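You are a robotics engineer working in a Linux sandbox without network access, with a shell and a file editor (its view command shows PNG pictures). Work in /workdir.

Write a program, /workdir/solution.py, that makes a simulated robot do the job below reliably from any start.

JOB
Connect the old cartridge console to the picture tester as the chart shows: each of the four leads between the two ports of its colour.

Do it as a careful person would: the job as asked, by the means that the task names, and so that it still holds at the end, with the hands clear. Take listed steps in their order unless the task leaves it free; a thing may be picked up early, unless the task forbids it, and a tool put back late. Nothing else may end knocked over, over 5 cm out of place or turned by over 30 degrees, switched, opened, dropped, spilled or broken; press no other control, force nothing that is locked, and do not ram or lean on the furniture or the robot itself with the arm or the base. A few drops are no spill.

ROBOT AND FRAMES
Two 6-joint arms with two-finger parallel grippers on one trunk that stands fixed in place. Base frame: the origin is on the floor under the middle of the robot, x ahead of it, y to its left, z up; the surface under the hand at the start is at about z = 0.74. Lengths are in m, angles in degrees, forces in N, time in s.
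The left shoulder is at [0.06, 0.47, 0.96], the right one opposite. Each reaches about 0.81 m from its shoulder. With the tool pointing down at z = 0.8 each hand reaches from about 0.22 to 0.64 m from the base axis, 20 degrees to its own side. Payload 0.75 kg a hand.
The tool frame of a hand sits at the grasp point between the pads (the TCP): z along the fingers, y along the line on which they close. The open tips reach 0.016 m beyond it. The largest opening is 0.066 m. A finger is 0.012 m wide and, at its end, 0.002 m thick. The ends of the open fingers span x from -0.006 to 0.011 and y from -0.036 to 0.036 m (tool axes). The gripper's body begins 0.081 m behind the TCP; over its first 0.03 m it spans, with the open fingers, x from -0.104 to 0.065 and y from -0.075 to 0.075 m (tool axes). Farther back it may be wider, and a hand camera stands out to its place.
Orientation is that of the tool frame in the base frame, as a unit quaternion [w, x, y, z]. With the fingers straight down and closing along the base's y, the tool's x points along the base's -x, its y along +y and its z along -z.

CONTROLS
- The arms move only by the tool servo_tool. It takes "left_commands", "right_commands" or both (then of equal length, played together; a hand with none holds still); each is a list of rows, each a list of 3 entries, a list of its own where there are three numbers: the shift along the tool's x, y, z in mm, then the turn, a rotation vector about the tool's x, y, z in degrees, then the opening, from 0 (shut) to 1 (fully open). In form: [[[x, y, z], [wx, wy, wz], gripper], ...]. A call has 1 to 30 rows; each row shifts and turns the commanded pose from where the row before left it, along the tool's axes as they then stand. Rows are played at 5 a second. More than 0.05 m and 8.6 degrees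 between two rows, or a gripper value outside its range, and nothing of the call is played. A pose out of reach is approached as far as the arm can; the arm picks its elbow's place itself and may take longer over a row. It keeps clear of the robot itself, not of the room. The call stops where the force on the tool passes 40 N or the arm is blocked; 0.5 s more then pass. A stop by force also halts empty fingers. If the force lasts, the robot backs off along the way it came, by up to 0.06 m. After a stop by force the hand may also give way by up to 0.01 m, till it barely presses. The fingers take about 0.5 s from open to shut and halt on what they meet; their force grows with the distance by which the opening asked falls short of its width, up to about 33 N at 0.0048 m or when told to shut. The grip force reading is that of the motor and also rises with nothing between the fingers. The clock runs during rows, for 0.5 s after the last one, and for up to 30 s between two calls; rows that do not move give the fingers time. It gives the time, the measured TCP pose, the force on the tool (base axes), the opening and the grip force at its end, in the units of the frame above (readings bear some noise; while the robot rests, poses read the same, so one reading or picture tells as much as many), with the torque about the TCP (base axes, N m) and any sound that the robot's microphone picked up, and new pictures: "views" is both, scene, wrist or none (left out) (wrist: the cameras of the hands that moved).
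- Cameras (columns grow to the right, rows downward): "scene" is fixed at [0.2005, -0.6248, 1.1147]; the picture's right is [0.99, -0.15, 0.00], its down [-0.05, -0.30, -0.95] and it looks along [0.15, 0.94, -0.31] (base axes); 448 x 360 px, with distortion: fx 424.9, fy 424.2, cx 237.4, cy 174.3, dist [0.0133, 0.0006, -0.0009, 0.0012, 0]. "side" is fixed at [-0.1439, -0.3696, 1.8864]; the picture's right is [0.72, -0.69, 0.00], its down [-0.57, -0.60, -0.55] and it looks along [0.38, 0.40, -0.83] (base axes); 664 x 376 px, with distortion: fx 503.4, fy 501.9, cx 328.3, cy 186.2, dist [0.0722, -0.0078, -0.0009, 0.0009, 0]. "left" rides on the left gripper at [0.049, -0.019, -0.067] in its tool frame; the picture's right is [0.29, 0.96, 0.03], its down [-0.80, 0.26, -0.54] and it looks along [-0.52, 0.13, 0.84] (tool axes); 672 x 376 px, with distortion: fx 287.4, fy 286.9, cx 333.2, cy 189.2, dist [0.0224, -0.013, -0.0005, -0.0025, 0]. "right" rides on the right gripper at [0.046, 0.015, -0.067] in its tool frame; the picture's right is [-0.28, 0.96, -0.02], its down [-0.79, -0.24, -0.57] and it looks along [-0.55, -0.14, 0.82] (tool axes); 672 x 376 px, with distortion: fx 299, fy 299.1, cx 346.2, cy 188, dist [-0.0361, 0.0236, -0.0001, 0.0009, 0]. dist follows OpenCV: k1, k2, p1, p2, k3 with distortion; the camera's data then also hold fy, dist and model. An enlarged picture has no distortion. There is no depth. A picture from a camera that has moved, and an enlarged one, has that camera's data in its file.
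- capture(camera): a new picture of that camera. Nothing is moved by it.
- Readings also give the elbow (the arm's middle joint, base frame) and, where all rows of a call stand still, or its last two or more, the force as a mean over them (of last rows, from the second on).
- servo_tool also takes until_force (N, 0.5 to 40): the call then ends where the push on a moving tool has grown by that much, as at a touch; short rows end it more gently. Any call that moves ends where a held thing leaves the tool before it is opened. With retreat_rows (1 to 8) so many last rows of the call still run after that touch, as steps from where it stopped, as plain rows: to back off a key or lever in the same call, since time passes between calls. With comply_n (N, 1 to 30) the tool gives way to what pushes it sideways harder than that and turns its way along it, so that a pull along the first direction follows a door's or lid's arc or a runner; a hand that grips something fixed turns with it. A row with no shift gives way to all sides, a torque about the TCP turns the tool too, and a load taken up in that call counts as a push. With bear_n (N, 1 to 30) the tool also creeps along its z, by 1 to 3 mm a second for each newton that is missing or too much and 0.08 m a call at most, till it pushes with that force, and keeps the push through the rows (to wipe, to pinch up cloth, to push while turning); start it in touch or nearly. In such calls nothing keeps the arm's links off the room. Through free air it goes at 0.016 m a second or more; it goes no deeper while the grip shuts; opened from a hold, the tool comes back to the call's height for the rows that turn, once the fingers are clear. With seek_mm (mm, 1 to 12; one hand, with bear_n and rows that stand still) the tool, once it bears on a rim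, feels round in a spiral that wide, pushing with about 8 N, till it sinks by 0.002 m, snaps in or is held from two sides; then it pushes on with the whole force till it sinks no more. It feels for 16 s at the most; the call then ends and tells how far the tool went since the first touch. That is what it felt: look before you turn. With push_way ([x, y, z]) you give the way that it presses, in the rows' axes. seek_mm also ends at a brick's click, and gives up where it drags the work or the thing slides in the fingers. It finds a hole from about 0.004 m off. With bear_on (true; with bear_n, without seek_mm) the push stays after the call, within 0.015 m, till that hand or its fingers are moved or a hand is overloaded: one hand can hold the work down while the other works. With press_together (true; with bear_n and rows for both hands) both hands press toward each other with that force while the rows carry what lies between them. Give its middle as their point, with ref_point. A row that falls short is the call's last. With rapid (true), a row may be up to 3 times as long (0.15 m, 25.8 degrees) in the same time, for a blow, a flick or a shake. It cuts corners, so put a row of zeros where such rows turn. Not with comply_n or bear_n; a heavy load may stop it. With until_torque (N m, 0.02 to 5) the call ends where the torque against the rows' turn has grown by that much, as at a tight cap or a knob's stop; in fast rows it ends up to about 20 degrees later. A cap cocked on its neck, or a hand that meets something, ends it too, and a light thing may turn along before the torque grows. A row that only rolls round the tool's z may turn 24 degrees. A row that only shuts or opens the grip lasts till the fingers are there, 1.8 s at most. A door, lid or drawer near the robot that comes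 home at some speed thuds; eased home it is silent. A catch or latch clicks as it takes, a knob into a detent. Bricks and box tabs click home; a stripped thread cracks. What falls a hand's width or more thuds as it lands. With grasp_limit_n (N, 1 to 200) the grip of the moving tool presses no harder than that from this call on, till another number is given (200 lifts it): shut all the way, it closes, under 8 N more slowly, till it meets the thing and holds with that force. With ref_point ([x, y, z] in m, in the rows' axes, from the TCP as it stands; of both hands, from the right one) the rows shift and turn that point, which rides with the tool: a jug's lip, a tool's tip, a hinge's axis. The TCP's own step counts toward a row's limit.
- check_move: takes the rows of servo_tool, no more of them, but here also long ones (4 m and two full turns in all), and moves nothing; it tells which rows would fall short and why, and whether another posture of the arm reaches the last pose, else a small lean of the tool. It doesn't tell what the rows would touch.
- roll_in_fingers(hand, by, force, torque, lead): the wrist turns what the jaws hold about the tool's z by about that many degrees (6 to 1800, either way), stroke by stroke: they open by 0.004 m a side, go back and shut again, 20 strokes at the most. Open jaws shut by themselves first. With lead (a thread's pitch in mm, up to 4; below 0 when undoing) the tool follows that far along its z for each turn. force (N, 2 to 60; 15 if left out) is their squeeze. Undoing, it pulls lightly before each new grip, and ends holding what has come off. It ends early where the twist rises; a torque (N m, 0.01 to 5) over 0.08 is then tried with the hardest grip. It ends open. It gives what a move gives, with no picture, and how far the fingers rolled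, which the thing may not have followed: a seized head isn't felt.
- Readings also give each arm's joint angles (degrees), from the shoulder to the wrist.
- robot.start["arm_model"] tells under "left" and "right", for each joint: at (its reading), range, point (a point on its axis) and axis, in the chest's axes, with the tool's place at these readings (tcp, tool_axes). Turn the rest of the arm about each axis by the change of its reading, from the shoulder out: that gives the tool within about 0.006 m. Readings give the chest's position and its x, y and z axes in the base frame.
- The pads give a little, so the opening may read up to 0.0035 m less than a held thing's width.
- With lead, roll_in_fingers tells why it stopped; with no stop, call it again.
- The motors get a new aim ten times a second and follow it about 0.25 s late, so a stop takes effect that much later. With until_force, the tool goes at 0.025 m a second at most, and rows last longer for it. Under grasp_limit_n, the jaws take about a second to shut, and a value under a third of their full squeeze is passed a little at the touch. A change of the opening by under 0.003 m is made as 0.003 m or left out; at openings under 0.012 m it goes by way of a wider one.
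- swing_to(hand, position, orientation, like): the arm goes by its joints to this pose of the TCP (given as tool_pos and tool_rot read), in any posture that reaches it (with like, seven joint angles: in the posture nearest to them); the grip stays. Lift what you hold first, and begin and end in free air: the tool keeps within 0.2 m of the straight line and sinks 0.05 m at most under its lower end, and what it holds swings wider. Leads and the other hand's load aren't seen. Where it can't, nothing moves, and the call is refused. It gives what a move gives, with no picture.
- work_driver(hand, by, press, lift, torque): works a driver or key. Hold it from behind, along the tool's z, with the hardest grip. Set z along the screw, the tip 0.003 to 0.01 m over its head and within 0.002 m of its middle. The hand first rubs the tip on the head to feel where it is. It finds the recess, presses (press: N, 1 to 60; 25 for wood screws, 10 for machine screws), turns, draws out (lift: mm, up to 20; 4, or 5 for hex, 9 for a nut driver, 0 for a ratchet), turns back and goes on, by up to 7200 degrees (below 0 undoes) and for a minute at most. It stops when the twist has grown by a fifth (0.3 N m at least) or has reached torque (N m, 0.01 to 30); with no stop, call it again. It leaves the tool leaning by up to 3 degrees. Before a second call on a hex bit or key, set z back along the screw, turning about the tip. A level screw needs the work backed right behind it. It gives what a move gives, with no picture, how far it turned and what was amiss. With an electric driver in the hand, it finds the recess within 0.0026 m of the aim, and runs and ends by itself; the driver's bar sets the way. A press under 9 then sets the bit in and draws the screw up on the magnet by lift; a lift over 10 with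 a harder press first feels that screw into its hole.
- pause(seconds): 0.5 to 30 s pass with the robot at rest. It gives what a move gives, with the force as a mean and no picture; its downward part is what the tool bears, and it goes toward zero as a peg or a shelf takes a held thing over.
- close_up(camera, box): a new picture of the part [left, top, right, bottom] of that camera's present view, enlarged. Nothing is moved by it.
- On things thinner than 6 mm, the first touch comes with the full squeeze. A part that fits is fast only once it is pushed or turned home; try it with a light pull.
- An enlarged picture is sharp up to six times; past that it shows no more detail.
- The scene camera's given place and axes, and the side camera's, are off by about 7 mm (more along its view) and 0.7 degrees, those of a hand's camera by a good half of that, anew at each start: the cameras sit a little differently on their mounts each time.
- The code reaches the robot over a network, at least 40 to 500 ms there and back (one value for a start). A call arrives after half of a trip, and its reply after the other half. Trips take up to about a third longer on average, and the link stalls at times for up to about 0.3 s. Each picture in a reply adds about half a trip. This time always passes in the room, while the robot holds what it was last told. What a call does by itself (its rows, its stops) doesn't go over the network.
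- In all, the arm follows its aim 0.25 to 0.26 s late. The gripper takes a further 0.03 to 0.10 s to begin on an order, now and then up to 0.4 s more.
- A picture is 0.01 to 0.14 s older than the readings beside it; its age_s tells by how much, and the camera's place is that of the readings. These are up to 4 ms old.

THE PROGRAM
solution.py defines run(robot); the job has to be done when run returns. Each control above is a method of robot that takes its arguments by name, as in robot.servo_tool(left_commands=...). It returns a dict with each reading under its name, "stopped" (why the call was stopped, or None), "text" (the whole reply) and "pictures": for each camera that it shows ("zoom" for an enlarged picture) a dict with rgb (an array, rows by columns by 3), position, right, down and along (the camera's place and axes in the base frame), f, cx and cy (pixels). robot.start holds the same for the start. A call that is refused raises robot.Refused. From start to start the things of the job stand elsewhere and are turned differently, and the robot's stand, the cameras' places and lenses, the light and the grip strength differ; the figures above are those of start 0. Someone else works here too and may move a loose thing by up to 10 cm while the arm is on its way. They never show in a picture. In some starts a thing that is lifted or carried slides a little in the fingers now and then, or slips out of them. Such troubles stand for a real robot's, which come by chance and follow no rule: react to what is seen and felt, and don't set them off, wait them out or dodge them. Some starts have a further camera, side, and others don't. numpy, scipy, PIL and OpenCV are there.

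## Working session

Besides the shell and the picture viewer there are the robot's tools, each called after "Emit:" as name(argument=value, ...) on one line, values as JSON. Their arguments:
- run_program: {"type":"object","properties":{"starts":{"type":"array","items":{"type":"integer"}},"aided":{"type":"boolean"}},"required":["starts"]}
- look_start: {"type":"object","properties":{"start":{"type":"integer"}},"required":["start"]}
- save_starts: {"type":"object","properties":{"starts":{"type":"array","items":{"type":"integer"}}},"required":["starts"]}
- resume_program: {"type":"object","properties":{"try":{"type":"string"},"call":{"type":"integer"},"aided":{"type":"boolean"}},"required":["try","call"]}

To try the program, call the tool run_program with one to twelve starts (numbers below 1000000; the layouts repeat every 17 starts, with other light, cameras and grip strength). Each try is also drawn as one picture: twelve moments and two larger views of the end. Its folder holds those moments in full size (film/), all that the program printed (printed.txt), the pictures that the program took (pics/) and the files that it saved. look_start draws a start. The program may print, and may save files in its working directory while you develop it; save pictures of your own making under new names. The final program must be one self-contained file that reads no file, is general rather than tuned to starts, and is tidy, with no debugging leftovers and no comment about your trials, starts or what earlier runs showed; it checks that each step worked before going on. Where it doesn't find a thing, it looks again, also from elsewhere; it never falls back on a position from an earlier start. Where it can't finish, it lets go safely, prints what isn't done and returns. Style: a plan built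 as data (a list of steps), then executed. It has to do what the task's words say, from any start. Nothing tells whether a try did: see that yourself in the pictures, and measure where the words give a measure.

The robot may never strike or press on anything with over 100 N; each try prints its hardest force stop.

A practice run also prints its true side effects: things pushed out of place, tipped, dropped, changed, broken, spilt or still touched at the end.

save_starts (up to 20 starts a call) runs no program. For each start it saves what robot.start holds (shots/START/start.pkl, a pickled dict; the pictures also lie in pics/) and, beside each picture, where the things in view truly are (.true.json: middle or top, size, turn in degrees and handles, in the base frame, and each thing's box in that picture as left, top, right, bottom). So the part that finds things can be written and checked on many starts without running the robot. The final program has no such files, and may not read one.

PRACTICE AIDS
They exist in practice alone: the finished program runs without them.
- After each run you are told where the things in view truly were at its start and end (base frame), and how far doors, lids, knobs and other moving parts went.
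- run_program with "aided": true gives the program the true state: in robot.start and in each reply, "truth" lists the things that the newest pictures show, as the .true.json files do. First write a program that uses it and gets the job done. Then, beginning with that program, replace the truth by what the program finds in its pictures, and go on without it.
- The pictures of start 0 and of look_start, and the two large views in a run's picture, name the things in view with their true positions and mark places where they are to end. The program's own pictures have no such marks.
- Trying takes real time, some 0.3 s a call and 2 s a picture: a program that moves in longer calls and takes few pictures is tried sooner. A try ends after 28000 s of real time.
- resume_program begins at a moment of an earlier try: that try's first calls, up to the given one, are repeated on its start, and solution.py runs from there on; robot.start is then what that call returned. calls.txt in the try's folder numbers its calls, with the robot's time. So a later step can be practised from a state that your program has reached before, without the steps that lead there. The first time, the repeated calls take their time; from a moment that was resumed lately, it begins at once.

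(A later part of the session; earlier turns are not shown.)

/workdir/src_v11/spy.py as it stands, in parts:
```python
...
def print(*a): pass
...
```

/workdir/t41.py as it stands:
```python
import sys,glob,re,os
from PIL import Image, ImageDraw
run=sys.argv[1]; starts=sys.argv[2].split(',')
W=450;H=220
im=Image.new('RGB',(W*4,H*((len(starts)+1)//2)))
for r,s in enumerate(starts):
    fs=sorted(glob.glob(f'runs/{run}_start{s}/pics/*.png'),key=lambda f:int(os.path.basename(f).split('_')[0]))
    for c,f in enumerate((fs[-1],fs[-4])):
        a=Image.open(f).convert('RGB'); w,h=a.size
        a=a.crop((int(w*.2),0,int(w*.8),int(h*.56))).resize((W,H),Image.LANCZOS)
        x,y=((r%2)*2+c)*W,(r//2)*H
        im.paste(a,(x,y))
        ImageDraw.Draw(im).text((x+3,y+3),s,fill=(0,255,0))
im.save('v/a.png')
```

View /workdir/runs/068_start900004/film.png

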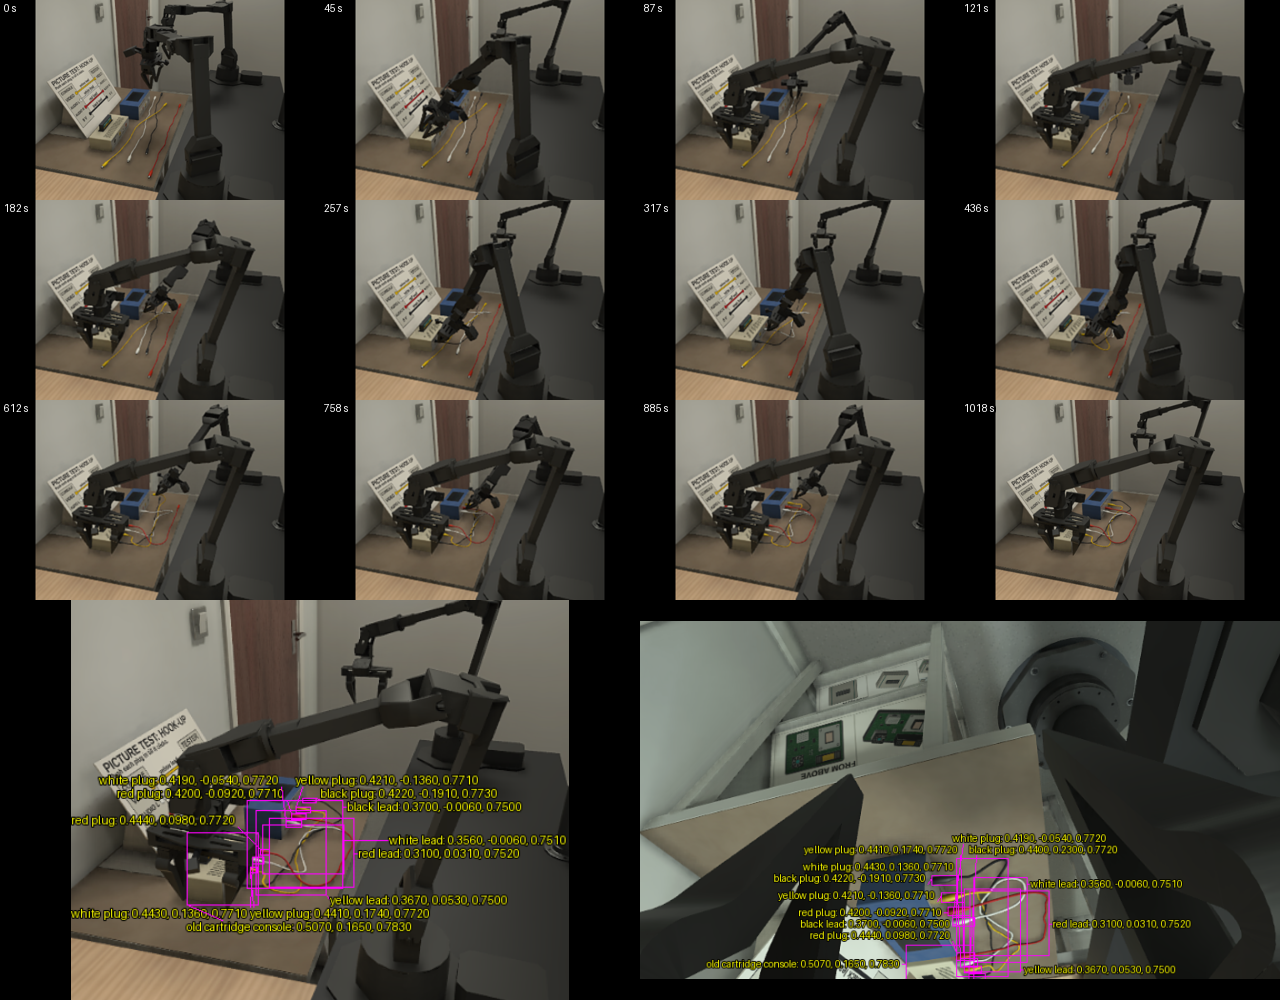

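Emit:
run_program(starts=[900015,900001,900003,900008,900011,697009,697007,697010,697003,697012,697002,697013], aided=false)

```text
start 900015: the program ran to its end; ended at 996 s after 761 calls; force stops 0; side effects: none; picture: runs/069_start900015/film.png
truly, at the start (base frame, m): red lead middle [0.337, 0.176, 0.748]; red plug middle [0.361, 0.457, 0.75], turned -6.0 degrees; red plug middle [0.308, -0.104, 0.75], turned -5.0 degrees; black lead middle [0.334, 0.035, 0.748]; black plug middle [0.38, 0.313, 0.75], turned -19.0 degrees; black plug middle [0.307, -0.247, 0.75], turned -5.0 degrees; yellow lead middle [0.406, 0.172, 0.747]; yellow plug middle [0.426, 0.455, 0.75], turned -4.0 degrees; yellow plug middle [0.387, -0.111, 0.75], turned -4.0 degrees; white lead middle [0.454, 0.149, 0.747]; white plug middle [0.485, 0.431, 0.75], turned -6.0 degrees; white plug middle [0.423, -0.133, 0.75], turned -6.0 degrees; picture tester middle [0.535, -0.07, 0.786], turned -89.0 degrees; old cartridge console middle [0.546, 0.247, 0.791], turned -87.0 degrees; wiring chart middle [0.728, 0.09, 0.888], turned -92.0 degrees
truly, at the end (base frame, m): red lead middle [0.374, 0.114, 0.757]; red plug middle [0.481, 0.178, 0.78], turned -90.0 degrees; red plug middle [0.467, -0.04, 0.781], turned 80.0 degrees; black lead middle [0.391, 0.082, 0.759]; black plug middle [0.476, 0.315, 0.78], turned -79.0 degrees; black plug middle [0.469, -0.143, 0.781], turned 91.0 degrees; yellow lead middle [0.391, 0.124, 0.755]; yellow plug middle [0.478, 0.256, 0.781], turned -89.0 degrees; yellow plug middle [0.468, -0.085, 0.78], turned 90.0 degrees; white lead middle [0.419, 0.123, 0.759]; white plug middle [0.479, 0.217, 0.78], turned -85.0 degrees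; white plug middle [0.466, -0.001, 0.78], turned 145.0 degrees; old cartridge console middle [0.547, 0.247, 0.791], turned -88.0 degrees
truly, parts that move: light switch rocker turns from -7 (shut) to 7 (open) degrees: 7 at the start, 7 to 7 on the way, 7 at the end

start 900001: the program ran to its end; ended at 824 s after 647 calls; force stops 0; side effects: none; picture: runs/069_start900001/film.png
truly, at the start (base frame, m): red lead middle [0.297, 0.018, 0.739]; red plug middle [0.279, 0.301, 0.743], turned 3.0 degrees; red plug middle [0.314, -0.265, 0.743], turned 3.0 degrees; black lead middle [0.358, 0.082, 0.741]; black plug middle [0.349, 0.36, 0.743], turned 0.0 degrees; black plug middle [0.352, -0.195, 0.743], turned -2.0 degrees; yellow lead middle [0.353, -0.044, 0.74]; yellow plug middle [0.358, 0.237, 0.743], turned 2.0 degrees; yellow plug middle [0.339, -0.325, 0.743], turned 0.0 degrees; white lead middle [0.444, -0.012, 0.739]; white plug middle [0.411, 0.27, 0.743], turned 7.0 degrees; white plug middle [0.476, -0.294, 0.743], turned 7.0 degrees; old cartridge console middle [0.523, 0.175, 0.784], turned -89.0 degrees; picture tester middle [0.523, -0.086, 0.779], turned -77.0 degrees; wiring chart middle [0.711, 0.049, 0.88], turned -86.0 degrees
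truly, at the end (base frame, m): red lead middle [0.327, 0.011, 0.752]; red plug middle [0.456, 0.107, 0.773], turned -95.0 degrees; red plug middle [0.448, -0.072, 0.773], turned 102.0 degrees; black lead middle [0.377, 0.03, 0.747]; black plug middle [0.455, 0.246, 0.773], turned -86.0 degrees; black plug middle [0.472, -0.172, 0.773], turned 103.0 degrees; yellow lead middle [0.376, -0.023, 0.751]; yellow plug middle [0.455, 0.187, 0.773], turned -89.0 degrees; yellow plug middle [0.459, -0.117, 0.774], turned 100.0 degrees; white lead middle [0.357, 0.004, 0.754]; white plug middle [0.456, 0.148, 0.772], turned -101.0 degrees; white plug middle [0.439, -0.033, 0.773], turned 105.0 degrees; old cartridge console middle [0.525, 0.176, 0.784], turned -89.0 degrees

start 900003: the program ran to its end; ended at 1200 s after 920 calls; force stops 0; side effects: none; picture: runs/069_start900003/film.png
truly, at the start (base frame, m): red lead middle [0.294, 0.101, 0.749]; red plug middle [0.267, 0.383, 0.752], turned 5.0 degrees; red plug middle [0.32, -0.181, 0.752], turned 5.0 degrees; black lead middle [0.333, 0.031, 0.749]; black plug middle [0.316, 0.314, 0.752], turned 3.0 degrees; black plug middle [0.351, -0.252, 0.752], turned 3.0 degrees; yellow lead middle [0.381, 0.124, 0.749]; yellow plug middle [0.356, 0.406, 0.752], turned 5.0 degrees; yellow plug middle [0.406, -0.158, 0.752], turned 5.0 degrees; white lead middle [0.415, 0.121, 0.749]; white plug middle [0.389, 0.403, 0.752], turned 5.0 degrees; white plug middle [0.44, -0.162, 0.752], turned 5.0 degrees; old cartridge console middle [0.492, 0.295, 0.791], turned -85.0 degrees; picture tester middle [0.536, -0.012, 0.787], turned -84.0 degrees; wiring chart middle [0.72, 0.134, 0.883], turned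 -86.0 degrees
truly, at the end (base frame, m): red lead middle [0.321, 0.104, 0.759]; red plug middle [0.427, 0.23, 0.78], turned -84.0 degrees; red plug middle [0.463, 0.004, 0.782], turned 73.0 degrees; black lead middle [0.383, 0.123, 0.759]; black plug middle [0.423, 0.365, 0.78], turned -76.0 degrees; black plug middle [0.48, -0.094, 0.782], turned 91.0 degrees; yellow lead middle [0.383, 0.126, 0.759]; yellow plug middle [0.425, 0.307, 0.781], turned 93.0 degrees; yellow plug middle [0.471, -0.039, 0.781], turned -76.0 degrees; white lead middle [0.375, 0.106, 0.758]; white plug middle [0.426, 0.268, 0.781], turned -85.0 degrees; white plug middle [0.459, 0.043, 0.781], turned 100.0 degrees; old cartridge console middle [0.491, 0.298, 0.791], turned -88.0 degrees
connect tester white: the port is out of sight

start 900008: the program ran to its end; ended at 1004 s after 799 calls; force stops 0; side effects: none; picture: runs/069_start900008/film.png
truly, at the start (base frame, m): red lead middle [0.311, 0.029, 0.742]; red plug middle [0.307, 0.312, 0.745], turned 1.0 degrees; red plug middle [0.316, -0.255, 0.745], turned 0.0 degrees; black lead middle [0.339, 0.117, 0.743]; black plug middle [0.367, 0.4, 0.745], turned -5.0 degrees; black plug middle [0.278, -0.155, 0.746], turned -38.0 degrees; yellow lead middle [0.396, 0.025, 0.745]; yellow plug middle [0.39, 0.299, 0.745], turned 21.0 degrees; yellow plug middle [0.368, -0.254, 0.745], turned 176.0 degrees; white lead middle [0.426, 0.146, 0.742]; white plug middle [0.466, 0.426, 0.745], turned -8.0 degrees; white plug middle [0.369, -0.131, 0.745], turned -17.0 degrees; picture tester middle [0.507, -0.096, 0.781], turned -67.0 degrees; old cartridge console middle [0.518, 0.175, 0.786], turned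 -95.0 degrees
truly, at the end (base frame, m): red lead middle [0.329, 0.01, 0.751]; red plug middle [0.444, 0.114, 0.775], turned -94.0 degrees; red plug middle [0.433, -0.093, 0.775], turned 113.0 degrees; black lead middle [0.38, 0.022, 0.759]; black plug middle [0.455, 0.249, 0.774], turned -82.0 degrees; black plug middle [0.471, -0.186, 0.776], turned 95.0 degrees; yellow lead middle [0.365, 0.0, 0.752]; yellow plug middle [0.45, 0.192, 0.774], turned -97.0 degrees; yellow plug middle [0.45, -0.135, 0.775], turned -67.0 degrees; white lead middle [0.364, 0.097, 0.754]; white plug middle [0.447, 0.153, 0.775], turned -97.0 degrees; white plug middle [0.417, -0.058, 0.775], turned -62.0 degrees; old cartridge console middle [0.516, 0.175, 0.786], turned -95.0 degrees
truly, parts that move: light switch rocker turns from -7 (shut) to 7 (open) degrees: 7 at the start, 7 to 7 on the way, 7 at the end
connect tester white: the plug has turned in the fingers

start 900011: the program ran to its end; ended at 981 s after 701 calls; force stops 0; side effects: none; picture: runs/069_start900011/film.png
truly, at the start (base frame, m): red lead middle [0.325, 0.001, 0.736]; red plug middle [0.293, 0.279, 0.739], turned 6.0 degrees; red plug middle [0.354, -0.277, 0.739], turned 4.0 degrees; black lead middle [0.32, 0.071, 0.737]; black plug middle [0.347, 0.353, 0.739], turned -4.0 degrees; black plug middle [0.313, -0.212, 0.739], turned -2.0 degrees; yellow lead middle [0.367, 0.068, 0.736]; yellow plug middle [0.383, 0.351, 0.739], turned -4.0 degrees; yellow plug middle [0.361, -0.214, 0.739], turned 0.0 degrees; white lead middle [0.401, 0.067, 0.736]; white plug middle [0.419, 0.349, 0.739], turned -4.0 degrees; white plug middle [0.384, -0.215, 0.739], turned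 -4.0 degrees; picture tester middle [0.484, -0.059, 0.774], turned -90.0 degrees; old cartridge console middle [0.513, 0.213, 0.779], turned -81.0 degrees
truly, at the end (base frame, m): red lead middle [0.342, 0.007, 0.748]; red plug middle [0.456, 0.146, 0.768], turned -83.0 degrees; red plug middle [0.42, -0.029, 0.769], turned 74.0 degrees; black lead middle [0.333, 0.073, 0.745]; black plug middle [0.443, 0.277, 0.768], turned -74.0 degrees; black plug middle [0.42, -0.127, 0.768], turned 90.0 degrees; yellow lead middle [0.352, 0.039, 0.747]; yellow plug middle [0.448, 0.221, 0.768], turned -83.0 degrees; yellow plug middle [0.42, -0.072, 0.768], turned -93.0 degrees; white lead middle [0.341, 0.053, 0.753]; white plug middle [0.453, 0.183, 0.768], turned -82.0 degrees; white plug middle [0.42, 0.01, 0.768], turned -90.0 degrees; old cartridge console middle [0.515, 0.216, 0.779], turned -84.0 degrees
truly, parts that move: light switch rocker turns from -7 (shut) to 7 (open) degrees: 7 at the start, 7 to 7 on the way, 7 at the end

start 697009: the program ran to its end; ended at 1038 s after 811 calls; force stops 0; side effects: none; picture: runs/069_start697009/film.png
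truly, at the start (base frame, m): red lead middle [0.222, -0.048, 0.733]; red plug middle [0.254, 0.234, 0.736], turned -6.0 degrees; red plug middle [0.19, -0.33, 0.736], turned -7.0 degrees; black lead middle [0.275, -0.036, 0.733]; black plug middle [0.302, 0.247, 0.736], turned -5.0 degrees; black plug middle [0.248, -0.319, 0.736], turned -6.0 degrees; yellow lead middle [0.307, -0.032, 0.733]; yellow plug middle [0.334, 0.25, 0.736], turned -5.0 degrees; yellow plug middle [0.282, -0.315, 0.736], turned -5.0 degrees; white lead middle [0.368, -0.094, 0.733]; white plug middle [0.386, 0.189, 0.736], turned -4.0 degrees; white plug middle [0.351, -0.377, 0.736], turned -4.0 degrees; picture tester middle [0.434, -0.165, 0.773], turned -95.0 degrees; old cartridge console middle [0.467, 0.111, 0.777], turned -95.0 degrees; wiring chart middle [0.643, -0.063, 0.867], turned -95.0 degrees
truly, at the end (base frame, m): red lead middle [0.297, -0.042, 0.749]; red plug middle [0.39, 0.059, 0.766], turned -96.0 degrees; red plug middle [0.396, -0.131, 0.766], turned 82.0 degrees; black lead middle [0.305, -0.02, 0.744]; black plug middle [0.412, 0.195, 0.766], turned -92.0 degrees; black plug middle [0.386, -0.233, 0.766], turned 83.0 degrees; yellow lead middle [0.318, -0.032, 0.744]; yellow plug middle [0.403, 0.137, 0.766], turned -97.0 degrees; yellow plug middle [0.392, -0.176, 0.767], turned -91.0 degrees; white lead middle [0.321, -0.068, 0.751]; white plug middle [0.396, 0.098, 0.766], turned 80.0 degrees; white plug middle [0.4, -0.092, 0.766], turned 85.0 degrees; picture tester middle [0.461, -0.169, 0.773], turned -96.0 degrees
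truly, parts that move: light switch rocker turns from -7 (shut) to 7 (open) degrees: 7 at the start, 7 to 7 on the way, 7 at the end

start 697007: the program ran to its end; ended at 947 s after 782 calls; force stops 0; side effects: none; picture: runs/069_start697007/film.png
truly, at the start (base frame, m): red lead middle [0.271, 0.061, 0.74]; red plug middle [0.259, 0.344, 0.743], turned 2.0 degrees; red plug middle [0.283, -0.221, 0.743], turned 2.0 degrees; black lead middle [0.37, -0.059, 0.74]; black plug middle [0.317, 0.218, 0.743], turned 11.0 degrees; black plug middle [0.422, -0.336, 0.743], turned 7.0 degrees; yellow lead middle [0.411, 0.067, 0.743]; yellow plug middle [0.444, 0.345, 0.743], turned 173.0 degrees; yellow plug middle [0.363, -0.209, 0.743], turned -9.0 degrees; white lead middle [0.401, 0.005, 0.74]; white plug middle [0.368, 0.285, 0.743], turned 8.0 degrees; white plug middle [0.444, -0.274, 0.743], turned 8.0 degrees; old cartridge console middle [0.51, 0.162, 0.783], turned -87.0 degrees; picture tester middle [0.498, -0.113, 0.778], turned -87.0 degrees; wiring chart middle [0.706, 0.009, 0.868], turned -87.0 degrees
truly, at the end (base frame, m): red lead middle [0.316, 0.038, 0.751]; red plug middle [0.439, 0.111, 0.772], turned -96.0 degrees; red plug middle [0.434, -0.088, 0.772], turned 97.0 degrees; black lead middle [0.378, 0.004, 0.75]; black plug middle [0.447, 0.243, 0.772], turned -89.0 degrees; black plug middle [0.442, -0.187, 0.773], turned 84.0 degrees; yellow lead middle [0.376, 0.052, 0.751]; yellow plug middle [0.444, 0.187, 0.772], turned 86.0 degrees; yellow plug middle [0.438, -0.131, 0.771], turned 95.0 degrees; white lead middle [0.362, 0.001, 0.751]; white plug middle [0.441, 0.149, 0.771], turned 93.0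 degrees; white plug middle [0.432, -0.05, 0.772], turned 95.0 degrees; old cartridge console middle [0.508, 0.172, 0.783], turned -93.0 degrees

start 697010: the program ran to its end; ended at 987 s after 754 calls; force stops 0; side effects: none; picture: runs/069_start697010/film.png
truly, at the start (base frame, m): red lead middle [0.34, 0.16, 0.736]; red plug middle [0.399, 0.436, 0.739], turned -14.0 degrees; red plug middle [0.28, -0.115, 0.739], turned -6.0 degrees; black lead middle [0.339, 0.089, 0.739]; black plug middle [0.344, 0.37, 0.739], turned -4.0 degrees; black plug middle [0.297, -0.187, 0.739], turned 166.0 degrees; yellow lead middle [0.364, 0.086, 0.736]; yellow plug middle [0.393, 0.368, 0.739], turned -7.0 degrees; yellow plug middle [0.337, -0.197, 0.739], turned -5.0 degrees; white lead middle [0.401, 0.065, 0.736]; white plug middle [0.428, 0.348, 0.739], turned -5.0 degrees; white plug middle [0.374, -0.217, 0.739], turned -5.0 degrees; picture tester middle [0.485, -0.048, 0.776], turned -97.0 degrees; old cartridge console middle [0.519, 0.241, 0.78], turned -89.0 degrees
truly, at the end (base frame, m): red lead middle [0.343, 0.131, 0.747]; red plug middle [0.451, 0.174, 0.77], turned -92.0 degrees; red plug middle [0.42, -0.014, 0.769], turned 103.0 degrees; black lead middle [0.343, 0.087, 0.746]; black plug middle [0.45, 0.311, 0.769], turned -87.0 degrees; black plug middle [0.411, -0.115, 0.769], turned -95.0 degrees; yellow lead middle [0.346, 0.069, 0.748]; yellow plug middle [0.45, 0.252, 0.769], turned -88.0 degrees; yellow plug middle [0.416, -0.059, 0.769], turned 88.0 degrees; white lead middle [0.36, 0.062, 0.752]; white plug middle [0.45, 0.213, 0.769], turned 85.0 degrees; white plug middle [0.423, 0.025, 0.77],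 turned -89.0 degrees; old cartridge console middle [0.518, 0.242, 0.78], turned -89.0 degrees

start 697003: the program ran to its end; ended at 853 s after 699 calls; force stops 0; side effects: none; picture: runs/069_start697003/film.png
truly, at the start (base frame, m): red lead middle [0.238, -0.036, 0.745]; red plug middle [0.256, 0.247, 0.748], turned -4.0 degrees; red plug middle [0.221, -0.318, 0.748], turned -4.0 degrees; black lead middle [0.288, -0.028, 0.745]; black plug middle [0.299, 0.255, 0.748], turned -2.0 degrees; black plug middle [0.278, -0.312, 0.748], turned -2.0 degrees; yellow lead middle [0.333, -0.107, 0.745]; yellow plug middle [0.312, 0.175, 0.748], turned 5.0 degrees; yellow plug middle [0.358, -0.389, 0.748], turned 4.0 degrees; white lead middle [0.371, -0.007, 0.745]; white plug middle [0.387, 0.272, 0.748], turned -6.0 degrees; white plug middle [0.33, -0.28, 0.748], turned -25.0 degrees; old cartridge console middle [0.458, 0.051, 0.787], turned -92.0 degrees; picture tester middle [0.445, -0.195, 0.783], turned -83.0 degrees; wiring chart middle [0.642, -0.02, 0.884], turned -93.0 degrees
truly, at the end (base frame, m): red lead middle [0.3, -0.107, 0.754]; red plug middle [0.39, -0.003, 0.777], turned 86.0 degrees; red plug middle [0.379, -0.174, 0.776], turned 97.0 degrees; black lead middle [0.296, -0.064, 0.753]; black plug middle [0.399, 0.129, 0.776], turned -90.0 degrees; black plug middle [0.393, -0.272, 0.777], turned 95.0 degrees; yellow lead middle [0.312, -0.123, 0.754]; yellow plug middle [0.394, 0.072, 0.776], turned -90.0 degrees; yellow plug middle [0.384, -0.218, 0.778], turned 79.0 degrees; white lead middle [0.323, -0.074, 0.759]; white plug middle [0.392, 0.035, 0.777], turned -95.0 degrees; white plug middle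 [0.375, -0.137, 0.777], turned -85.0 degrees; picture tester middle [0.448, -0.196, 0.783], turned -83.0 degrees

start 697012: the program ran to its end; ended at 1112 s after 721 calls; force stops 0; side effects: none; picture: runs/069_start697012/film.png
truly, at the start (base frame, m): red lead middle [0.266, 0.069, 0.748]; red plug middle [0.246, 0.351, 0.751], turned 4.0 degrees; red plug middle [0.285, -0.214, 0.751], turned 4.0 degrees; black lead middle [0.299, 0.102, 0.748]; black plug middle [0.283, 0.385, 0.751], turned 3.0 degrees; black plug middle [0.315, -0.182, 0.751], turned 3.0 degrees; yellow lead middle [0.382, -0.013, 0.748]; yellow plug middle [0.343, 0.267, 0.751], turned 8.0 degrees; yellow plug middle [0.423, -0.293, 0.751], turned 8.0 degrees; white lead middle [0.428, 0.07, 0.748]; white plug middle [0.415, 0.353, 0.751], turned 0.0 degrees; white plug middle [0.442, -0.212, 0.751], turned 3.0 degrees; picture tester middle [0.506, -0.038, 0.786], turned -86.0 degrees; old cartridge console middle [0.485, 0.204, 0.79], turned -81.0 degrees; wiring chart middle [0.691, 0.083, 0.889], turned -87.0 degrees
truly, at the end (base frame, m): red lead middle [0.318, 0.05, 0.759]; red plug middle [0.429, 0.135, 0.779], turned -83.0 degrees; red plug middle [0.438, -0.016, 0.78], turned 96.0 degrees; black lead middle [0.323, 0.081, 0.757]; black plug middle [0.413, 0.268, 0.779], turned -79.0 degrees; black plug middle [0.446, -0.114, 0.779], turned -88.0 degrees; yellow lead middle [0.373, 0.009, 0.761]; yellow plug middle [0.419, 0.211, 0.78], turned -81.0 degrees; yellow plug middle [0.441, -0.059, 0.781], turned -77.0 degrees; white lead middle [0.342, 0.078, 0.76]; white plug middle [0.424, 0.174, 0.779], turned 98.0 degrees; white plug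 middle [0.434, 0.022, 0.78], turned 95.0 degrees; old cartridge console middle [0.486, 0.208, 0.79], turned -83.0 degrees

start 697002: the program ran to its end; ended at 896 s after 623 calls; force stops 0; side effects: none; picture: runs/069_start697002/film.png
truly, at the start (base frame, m): red lead middle [0.332, -0.021, 0.741]; red plug middle [0.387, 0.256, 0.744], turned -11.0 degrees; red plug middle [0.277, -0.299, 0.744], turned -11.0 degrees; black lead middle [0.357, -0.147, 0.742]; black plug middle [0.358, 0.135, 0.745], turned -7.0 degrees; black plug middle [0.352, -0.428, 0.744], turned -1.0 degrees; yellow lead middle [0.354, -0.148, 0.741]; yellow plug middle [0.41, 0.13, 0.744], turned -11.0 degrees; yellow plug middle [0.3, -0.425, 0.744], turned -11.0 degrees; white lead middle [0.388, -0.083, 0.743]; white plug middle [0.438, 0.196, 0.744], turned -12.0 degrees; white plug middle [0.324, -0.357, 0.744], turned 170.0 degrees; picture tester middle [0.498, -0.245, 0.78], turned -111.0 degrees; old cartridge console middle [0.523, 0.002, 0.784], turned -108.0 degrees; wiring chart middle [0.713, -0.116, 0.868], turned -95.0 degrees
truly, at the end (base frame, m): red lead middle [0.348, -0.049, 0.751]; red plug middle [0.44, -0.03, 0.774], turned -110.0 degrees; red plug middle [0.447, -0.194, 0.774], turned 67.0 degrees; black lead middle [0.379, -0.102, 0.752]; black plug middle [0.488, 0.095, 0.773], turned -106.0 degrees; black plug middle [0.412, -0.288, 0.774], turned 70.0 degrees; yellow lead middle [0.363, -0.138, 0.751]; yellow plug middle [0.466, 0.042, 0.773], turned -106.0 degrees; yellow plug middle [0.432, -0.235, 0.774], turned 62.0 degrees; white lead middle [0.388, -0.066, 0.755]; white plug middle [0.453, 0.007, 0.774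], turned -113.0 degrees; white plug middle [0.461, -0.158, 0.774], turned -109.0 degrees; picture tester middle [0.498, -0.246, 0.78], turned -111.0 degrees

start 697013: the program ran to its end; ended at 1136 s after 741 calls; force stops 0; side effects: none; picture: runs/069_start697013/film.png
truly, at the start (base frame, m): red lead middle [0.247, -0.042, 0.749]; red plug middle [0.26, 0.241, 0.752], turned -3.0 degrees; red plug middle [0.233, -0.325, 0.752], turned -3.0 degrees; black lead middle [0.306, 0.063, 0.751]; black plug middle [0.326, 0.342, 0.752], turned -5.0 degrees; black plug middle [0.266, -0.214, 0.752], turned -5.0 degrees; yellow lead middle [0.303, -0.045, 0.749]; yellow plug middle [0.395, 0.21, 0.753], turned -47.0 degrees; yellow plug middle [0.278, -0.325, 0.752], turned -4.0 degrees; white lead middle [0.36, 0.03, 0.749]; white plug middle [0.385, 0.312, 0.752], turned -5.0 degrees; white plug middle [0.336, -0.253, 0.752], turned -5.0 degrees; picture tester middle [0.442, -0.15, 0.789], turned -99.0 degrees; old cartridge console middle [0.468, 0.116, 0.793], turned -113.0 degrees; wiring chart middle [0.661, -0.004, 0.881], turned -94.0 degrees
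truly, at the end (base frame, m): red lead middle [0.275, -0.034, 0.759]; red plug middle [0.404, 0.07, 0.782], turned 79.0 degrees; red plug middle [0.387, -0.117, 0.782], turned 87.0 degrees; black lead middle [0.333, 0.02, 0.761]; black plug middle [0.454, 0.198, 0.782], turned 38.0 degrees; black plug middle [0.376, -0.218, 0.782], turned 88.0 degrees; yellow lead middle [0.32, -0.043, 0.761]; yellow plug middle [0.432, 0.143, 0.782], turned -101.0 degrees; yellow plug middle [0.381, -0.162, 0.783], turned 81.0 degrees; white lead middle [0.317, -0.03, 0.759]; white plug middle [0.418, 0.106, 0.782], turned -105.0 degrees; white plug middle [0.39, -0.078, 0.782], turned 91.0 degrees; picture tester middle [0.451, -0.155, 0.789], turned -96.0 degrees
truly, parts that move: light switch rocker turns from -7 (shut) to 7 (open) degrees: 7 at the start, 7 to 7 on the way, 7 at the end
```

```bash
cd /workdir && for d in runs/069_*; do echo "== $d: $(cat $d/printed.txt | tr '\n' '|')"; done; python t41.py 069 697007,697010,697003,697012,697002,697013; cp v/a.png v/b.png; python t41.py 069 900015,900001,900003,900008,900011,697009
cat > t61.py <<'E'
import numpy as np
# start pose of console, end plugs (red,black,yellow,white); start pose of tester, end plugs
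D={
900015:((.546,.247,-87),[(.481,.178),(.476,.315),(.478,.256),(.479,.217)],(.535,-.07,-89),[(.467,-.04),(.469,-.143),(.468,-.085),(.466,-.001)]),
900001:((.523,.175,-89),[(.456,.107),(.455,.246),(.455,.187),(.456,.148)],(.523,-.086,-77),[(.448,-.072),(.472,-.172),(.459,-.117),(.439,-.033)]),
900003:((.492,.295,-85),[(.427,.23),(.423,.365),(.425,.307),(.426,.268)],(.536,-.012,-84),[(.463,.004),(.48,-.094),(.471,-.039),(.459,.043)]),
900008:((.518,.175,-95),[(.444,.114),(.455,.249),(.45,.192),(.447,.153)],(.507,-.096,-67),[(.433,-.093),(.471,-.186),(.45,-.135),(.417,-.058)]),
900011:((.513,.213,-81),[(.456,.146),(.443,.277),(.448,.221),(.453,.183)],(.484,-.059,-90),[(.42,-.029),(.42,-.127),(.42,-.072),(.42,.01)]),
697009:((.467,.111,-95),[(.39,.059),(.412,.195),(.403,.137),(.396,.098)],(.434,-.165,-95),[(.396,-.131),(.386,-.233),(.392,-.176),(.4,-.092)]),
697007:((.51,.162,-87),[(.439,.111),(.447,.243),(.444,.187),(.441,.149)],(.498,-.113,-87),[(.434,-.088),(.442,-.187),(.438,-.131),(.432,-.05)]),
697010:((.519,.241,-89),[(.451,.174),(.45,.311),(.45,.252),(.45,.213)],(.485,-.048,-97),[(.42,-.014),(.411,-.115),(.416,-.059),(.423,.025)]),
697003:((.458,.051,-92),[(.39,-.003),(.399,.129),(.394,.072),(.392,.035)],(.445,-.195,-83),[(.379,-.174),(.393,-.272),(.384,-.218),(.375,-.137)]),
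697012:((.485,.204,-81),[(.429,.135),(.413,.268),(.419,.211),(.424,.174)],(.506,-.038,-86),[(.438,-.016),(.446,-.114),(.441,-.059),(.434,.022)]),
697002:((.523,.002,-108),[(.44,-.03),(.488,.095),(.466,.042),(.453,.007)],(.498,-.245,-111),[(.447,-.194),(.412,-.288),(.432,-.235),(.461,-.158)]),
697013:((.468,.116,-113),[(.404,.07),(.454,.198),(.432,.143),(.418,.106)],(.442,-.15,-99),[(.387,-.117),(.376,-.218),(.381,-.162),(.39,-.078)]),
}
for s,d in D.items():
    out=[]
    for (dev,pl),ports in zip((d[:2],d[2:]),([-70,70,10,-30],[32,-72,-14,72])):
        P=np.array(pl); u=np.array(ports)*1e-3
        (b,a0)=np.linalg.lstsq(np.c_[u,np.ones(4)],P,rcond=None)[0]
        left=b/np.linalg.norm(b); ax=np.array([left[1],-left[0]])
        off=np.abs((P-a0)@ax).max()*1e3; lat=np.abs((P-a0-u[:,None]*b)@left).max()*1e3
        mid=a0+ax*.067
        out.append(f"off-line {off:.1f} lateral {lat:.1f} moved {np.linalg.norm(mid-dev[:2])*1e3:3.0f} mm turned {np.degrees(np.arctan2(ax[1],ax[0]))-90-dev[2]:5.1f}")
    print(s,' | '.join(out))
E
python t61.py; cmp solution.py runs/069_start697013/solution.py && cmp solution.py runs/068_start900006/solution.py && echo same
```

```text
== runs/069_start697002: 
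== runs/069_start697003: 
== runs/069_start697007: 
== runs/069_start697009: 
== runs/069_start697010: 
== runs/069_start697012: 
== runs/069_start697013: 
== runs/069_start900001: 
== runs/069_start900003: connect tester white: the port is out of sight|
== runs/069_start900008: connect tester white: the plug has turned in the fingers|
== runs/069_start900011: 
== runs/069_start900015: 
900015 off-line 0.4 lateral 0.2 moved   2 mm turned  -1.0 | off-line 0.1 lateral 0.5 moved   1 mm turned   0.2
900001 off-line 0.4 lateral 0.8 moved   3 mm turned  -0.5 | off-line 0.2 lateral 0.7 moved   3 mm turned   0.4
900003 off-line 0.2 lateral 0.4 moved   4 mm turned  -3.3 | off-line 1.2 lateral 0.4 moved   3 mm turned   2.9
900008 off-line 0.2 lateral 0.5 moved   2 mm turned   0.3 | off-line 0.7 lateral 0.6 moved   1 mm turned  -0.2
900011 off-line 0.6 lateral 0.4 moved   6 mm turned  -3.2 | off-line 0.0 lateral 0.6 moved   3 mm turned  -0.0
697009 off-line 0.3 lateral 0.2 moved   5 mm turned  -4.3 | off-line 0.3 lateral 0.1 moved  26 mm turned  -0.6
697007 off-line 0.4 lateral 0.4 moved  11 mm turned  -6.5 | off-line 0.5 lateral 0.6 moved   6 mm turned   1.3
697010 off-line 0.4 lateral 0.2 moved   3 mm turned  -0.6 | off-line 0.2 lateral 0.3 moved   3 mm turned   2.1
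697003 off-line 0.7 lateral 0.4 moved   8 mm turned  -1.9 | off-line 1.1 lateral 0.5 moved   5 mm turned   0.6
697012 off-line 0.6 lateral 0.7 moved   6 mm turned  -2.1 | off-line 0.5 lateral 0.2 moved   2 mm turned   0.9
697002 off-line 0.9 lateral 0.6 moved   8 mm turned  -3.0 | off-line 0.3 lateral 0.5 moved   2 mm turned   0.4
697013 off-line 0.3 lateral 0.4 moved  24 mm turned   1.7 | off-line 0.7 lateral 0.3 moved   9 mm turned   3.1
same
```

View /workdir/v/a.png

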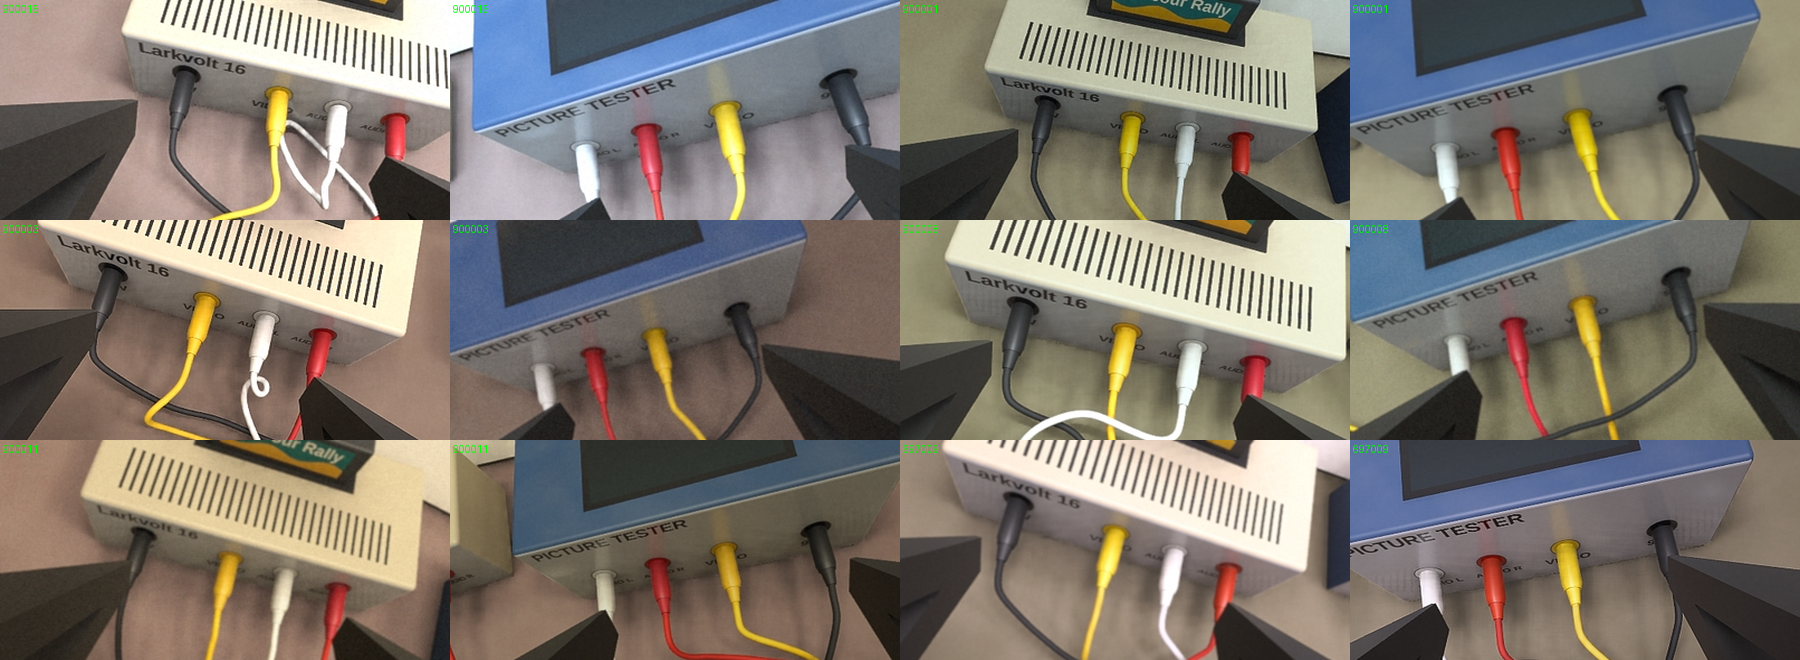

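View /workdir/v/b.png

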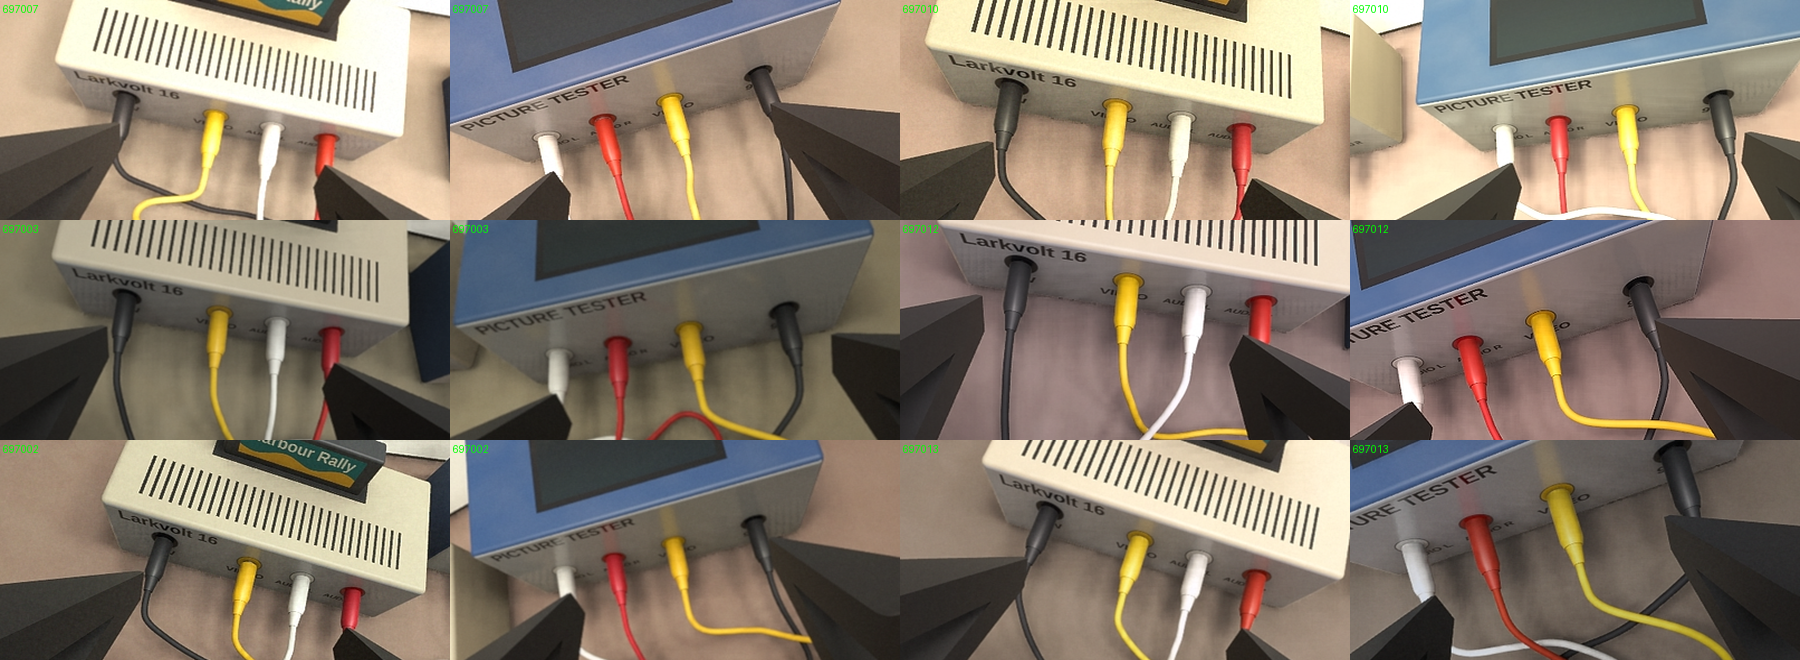

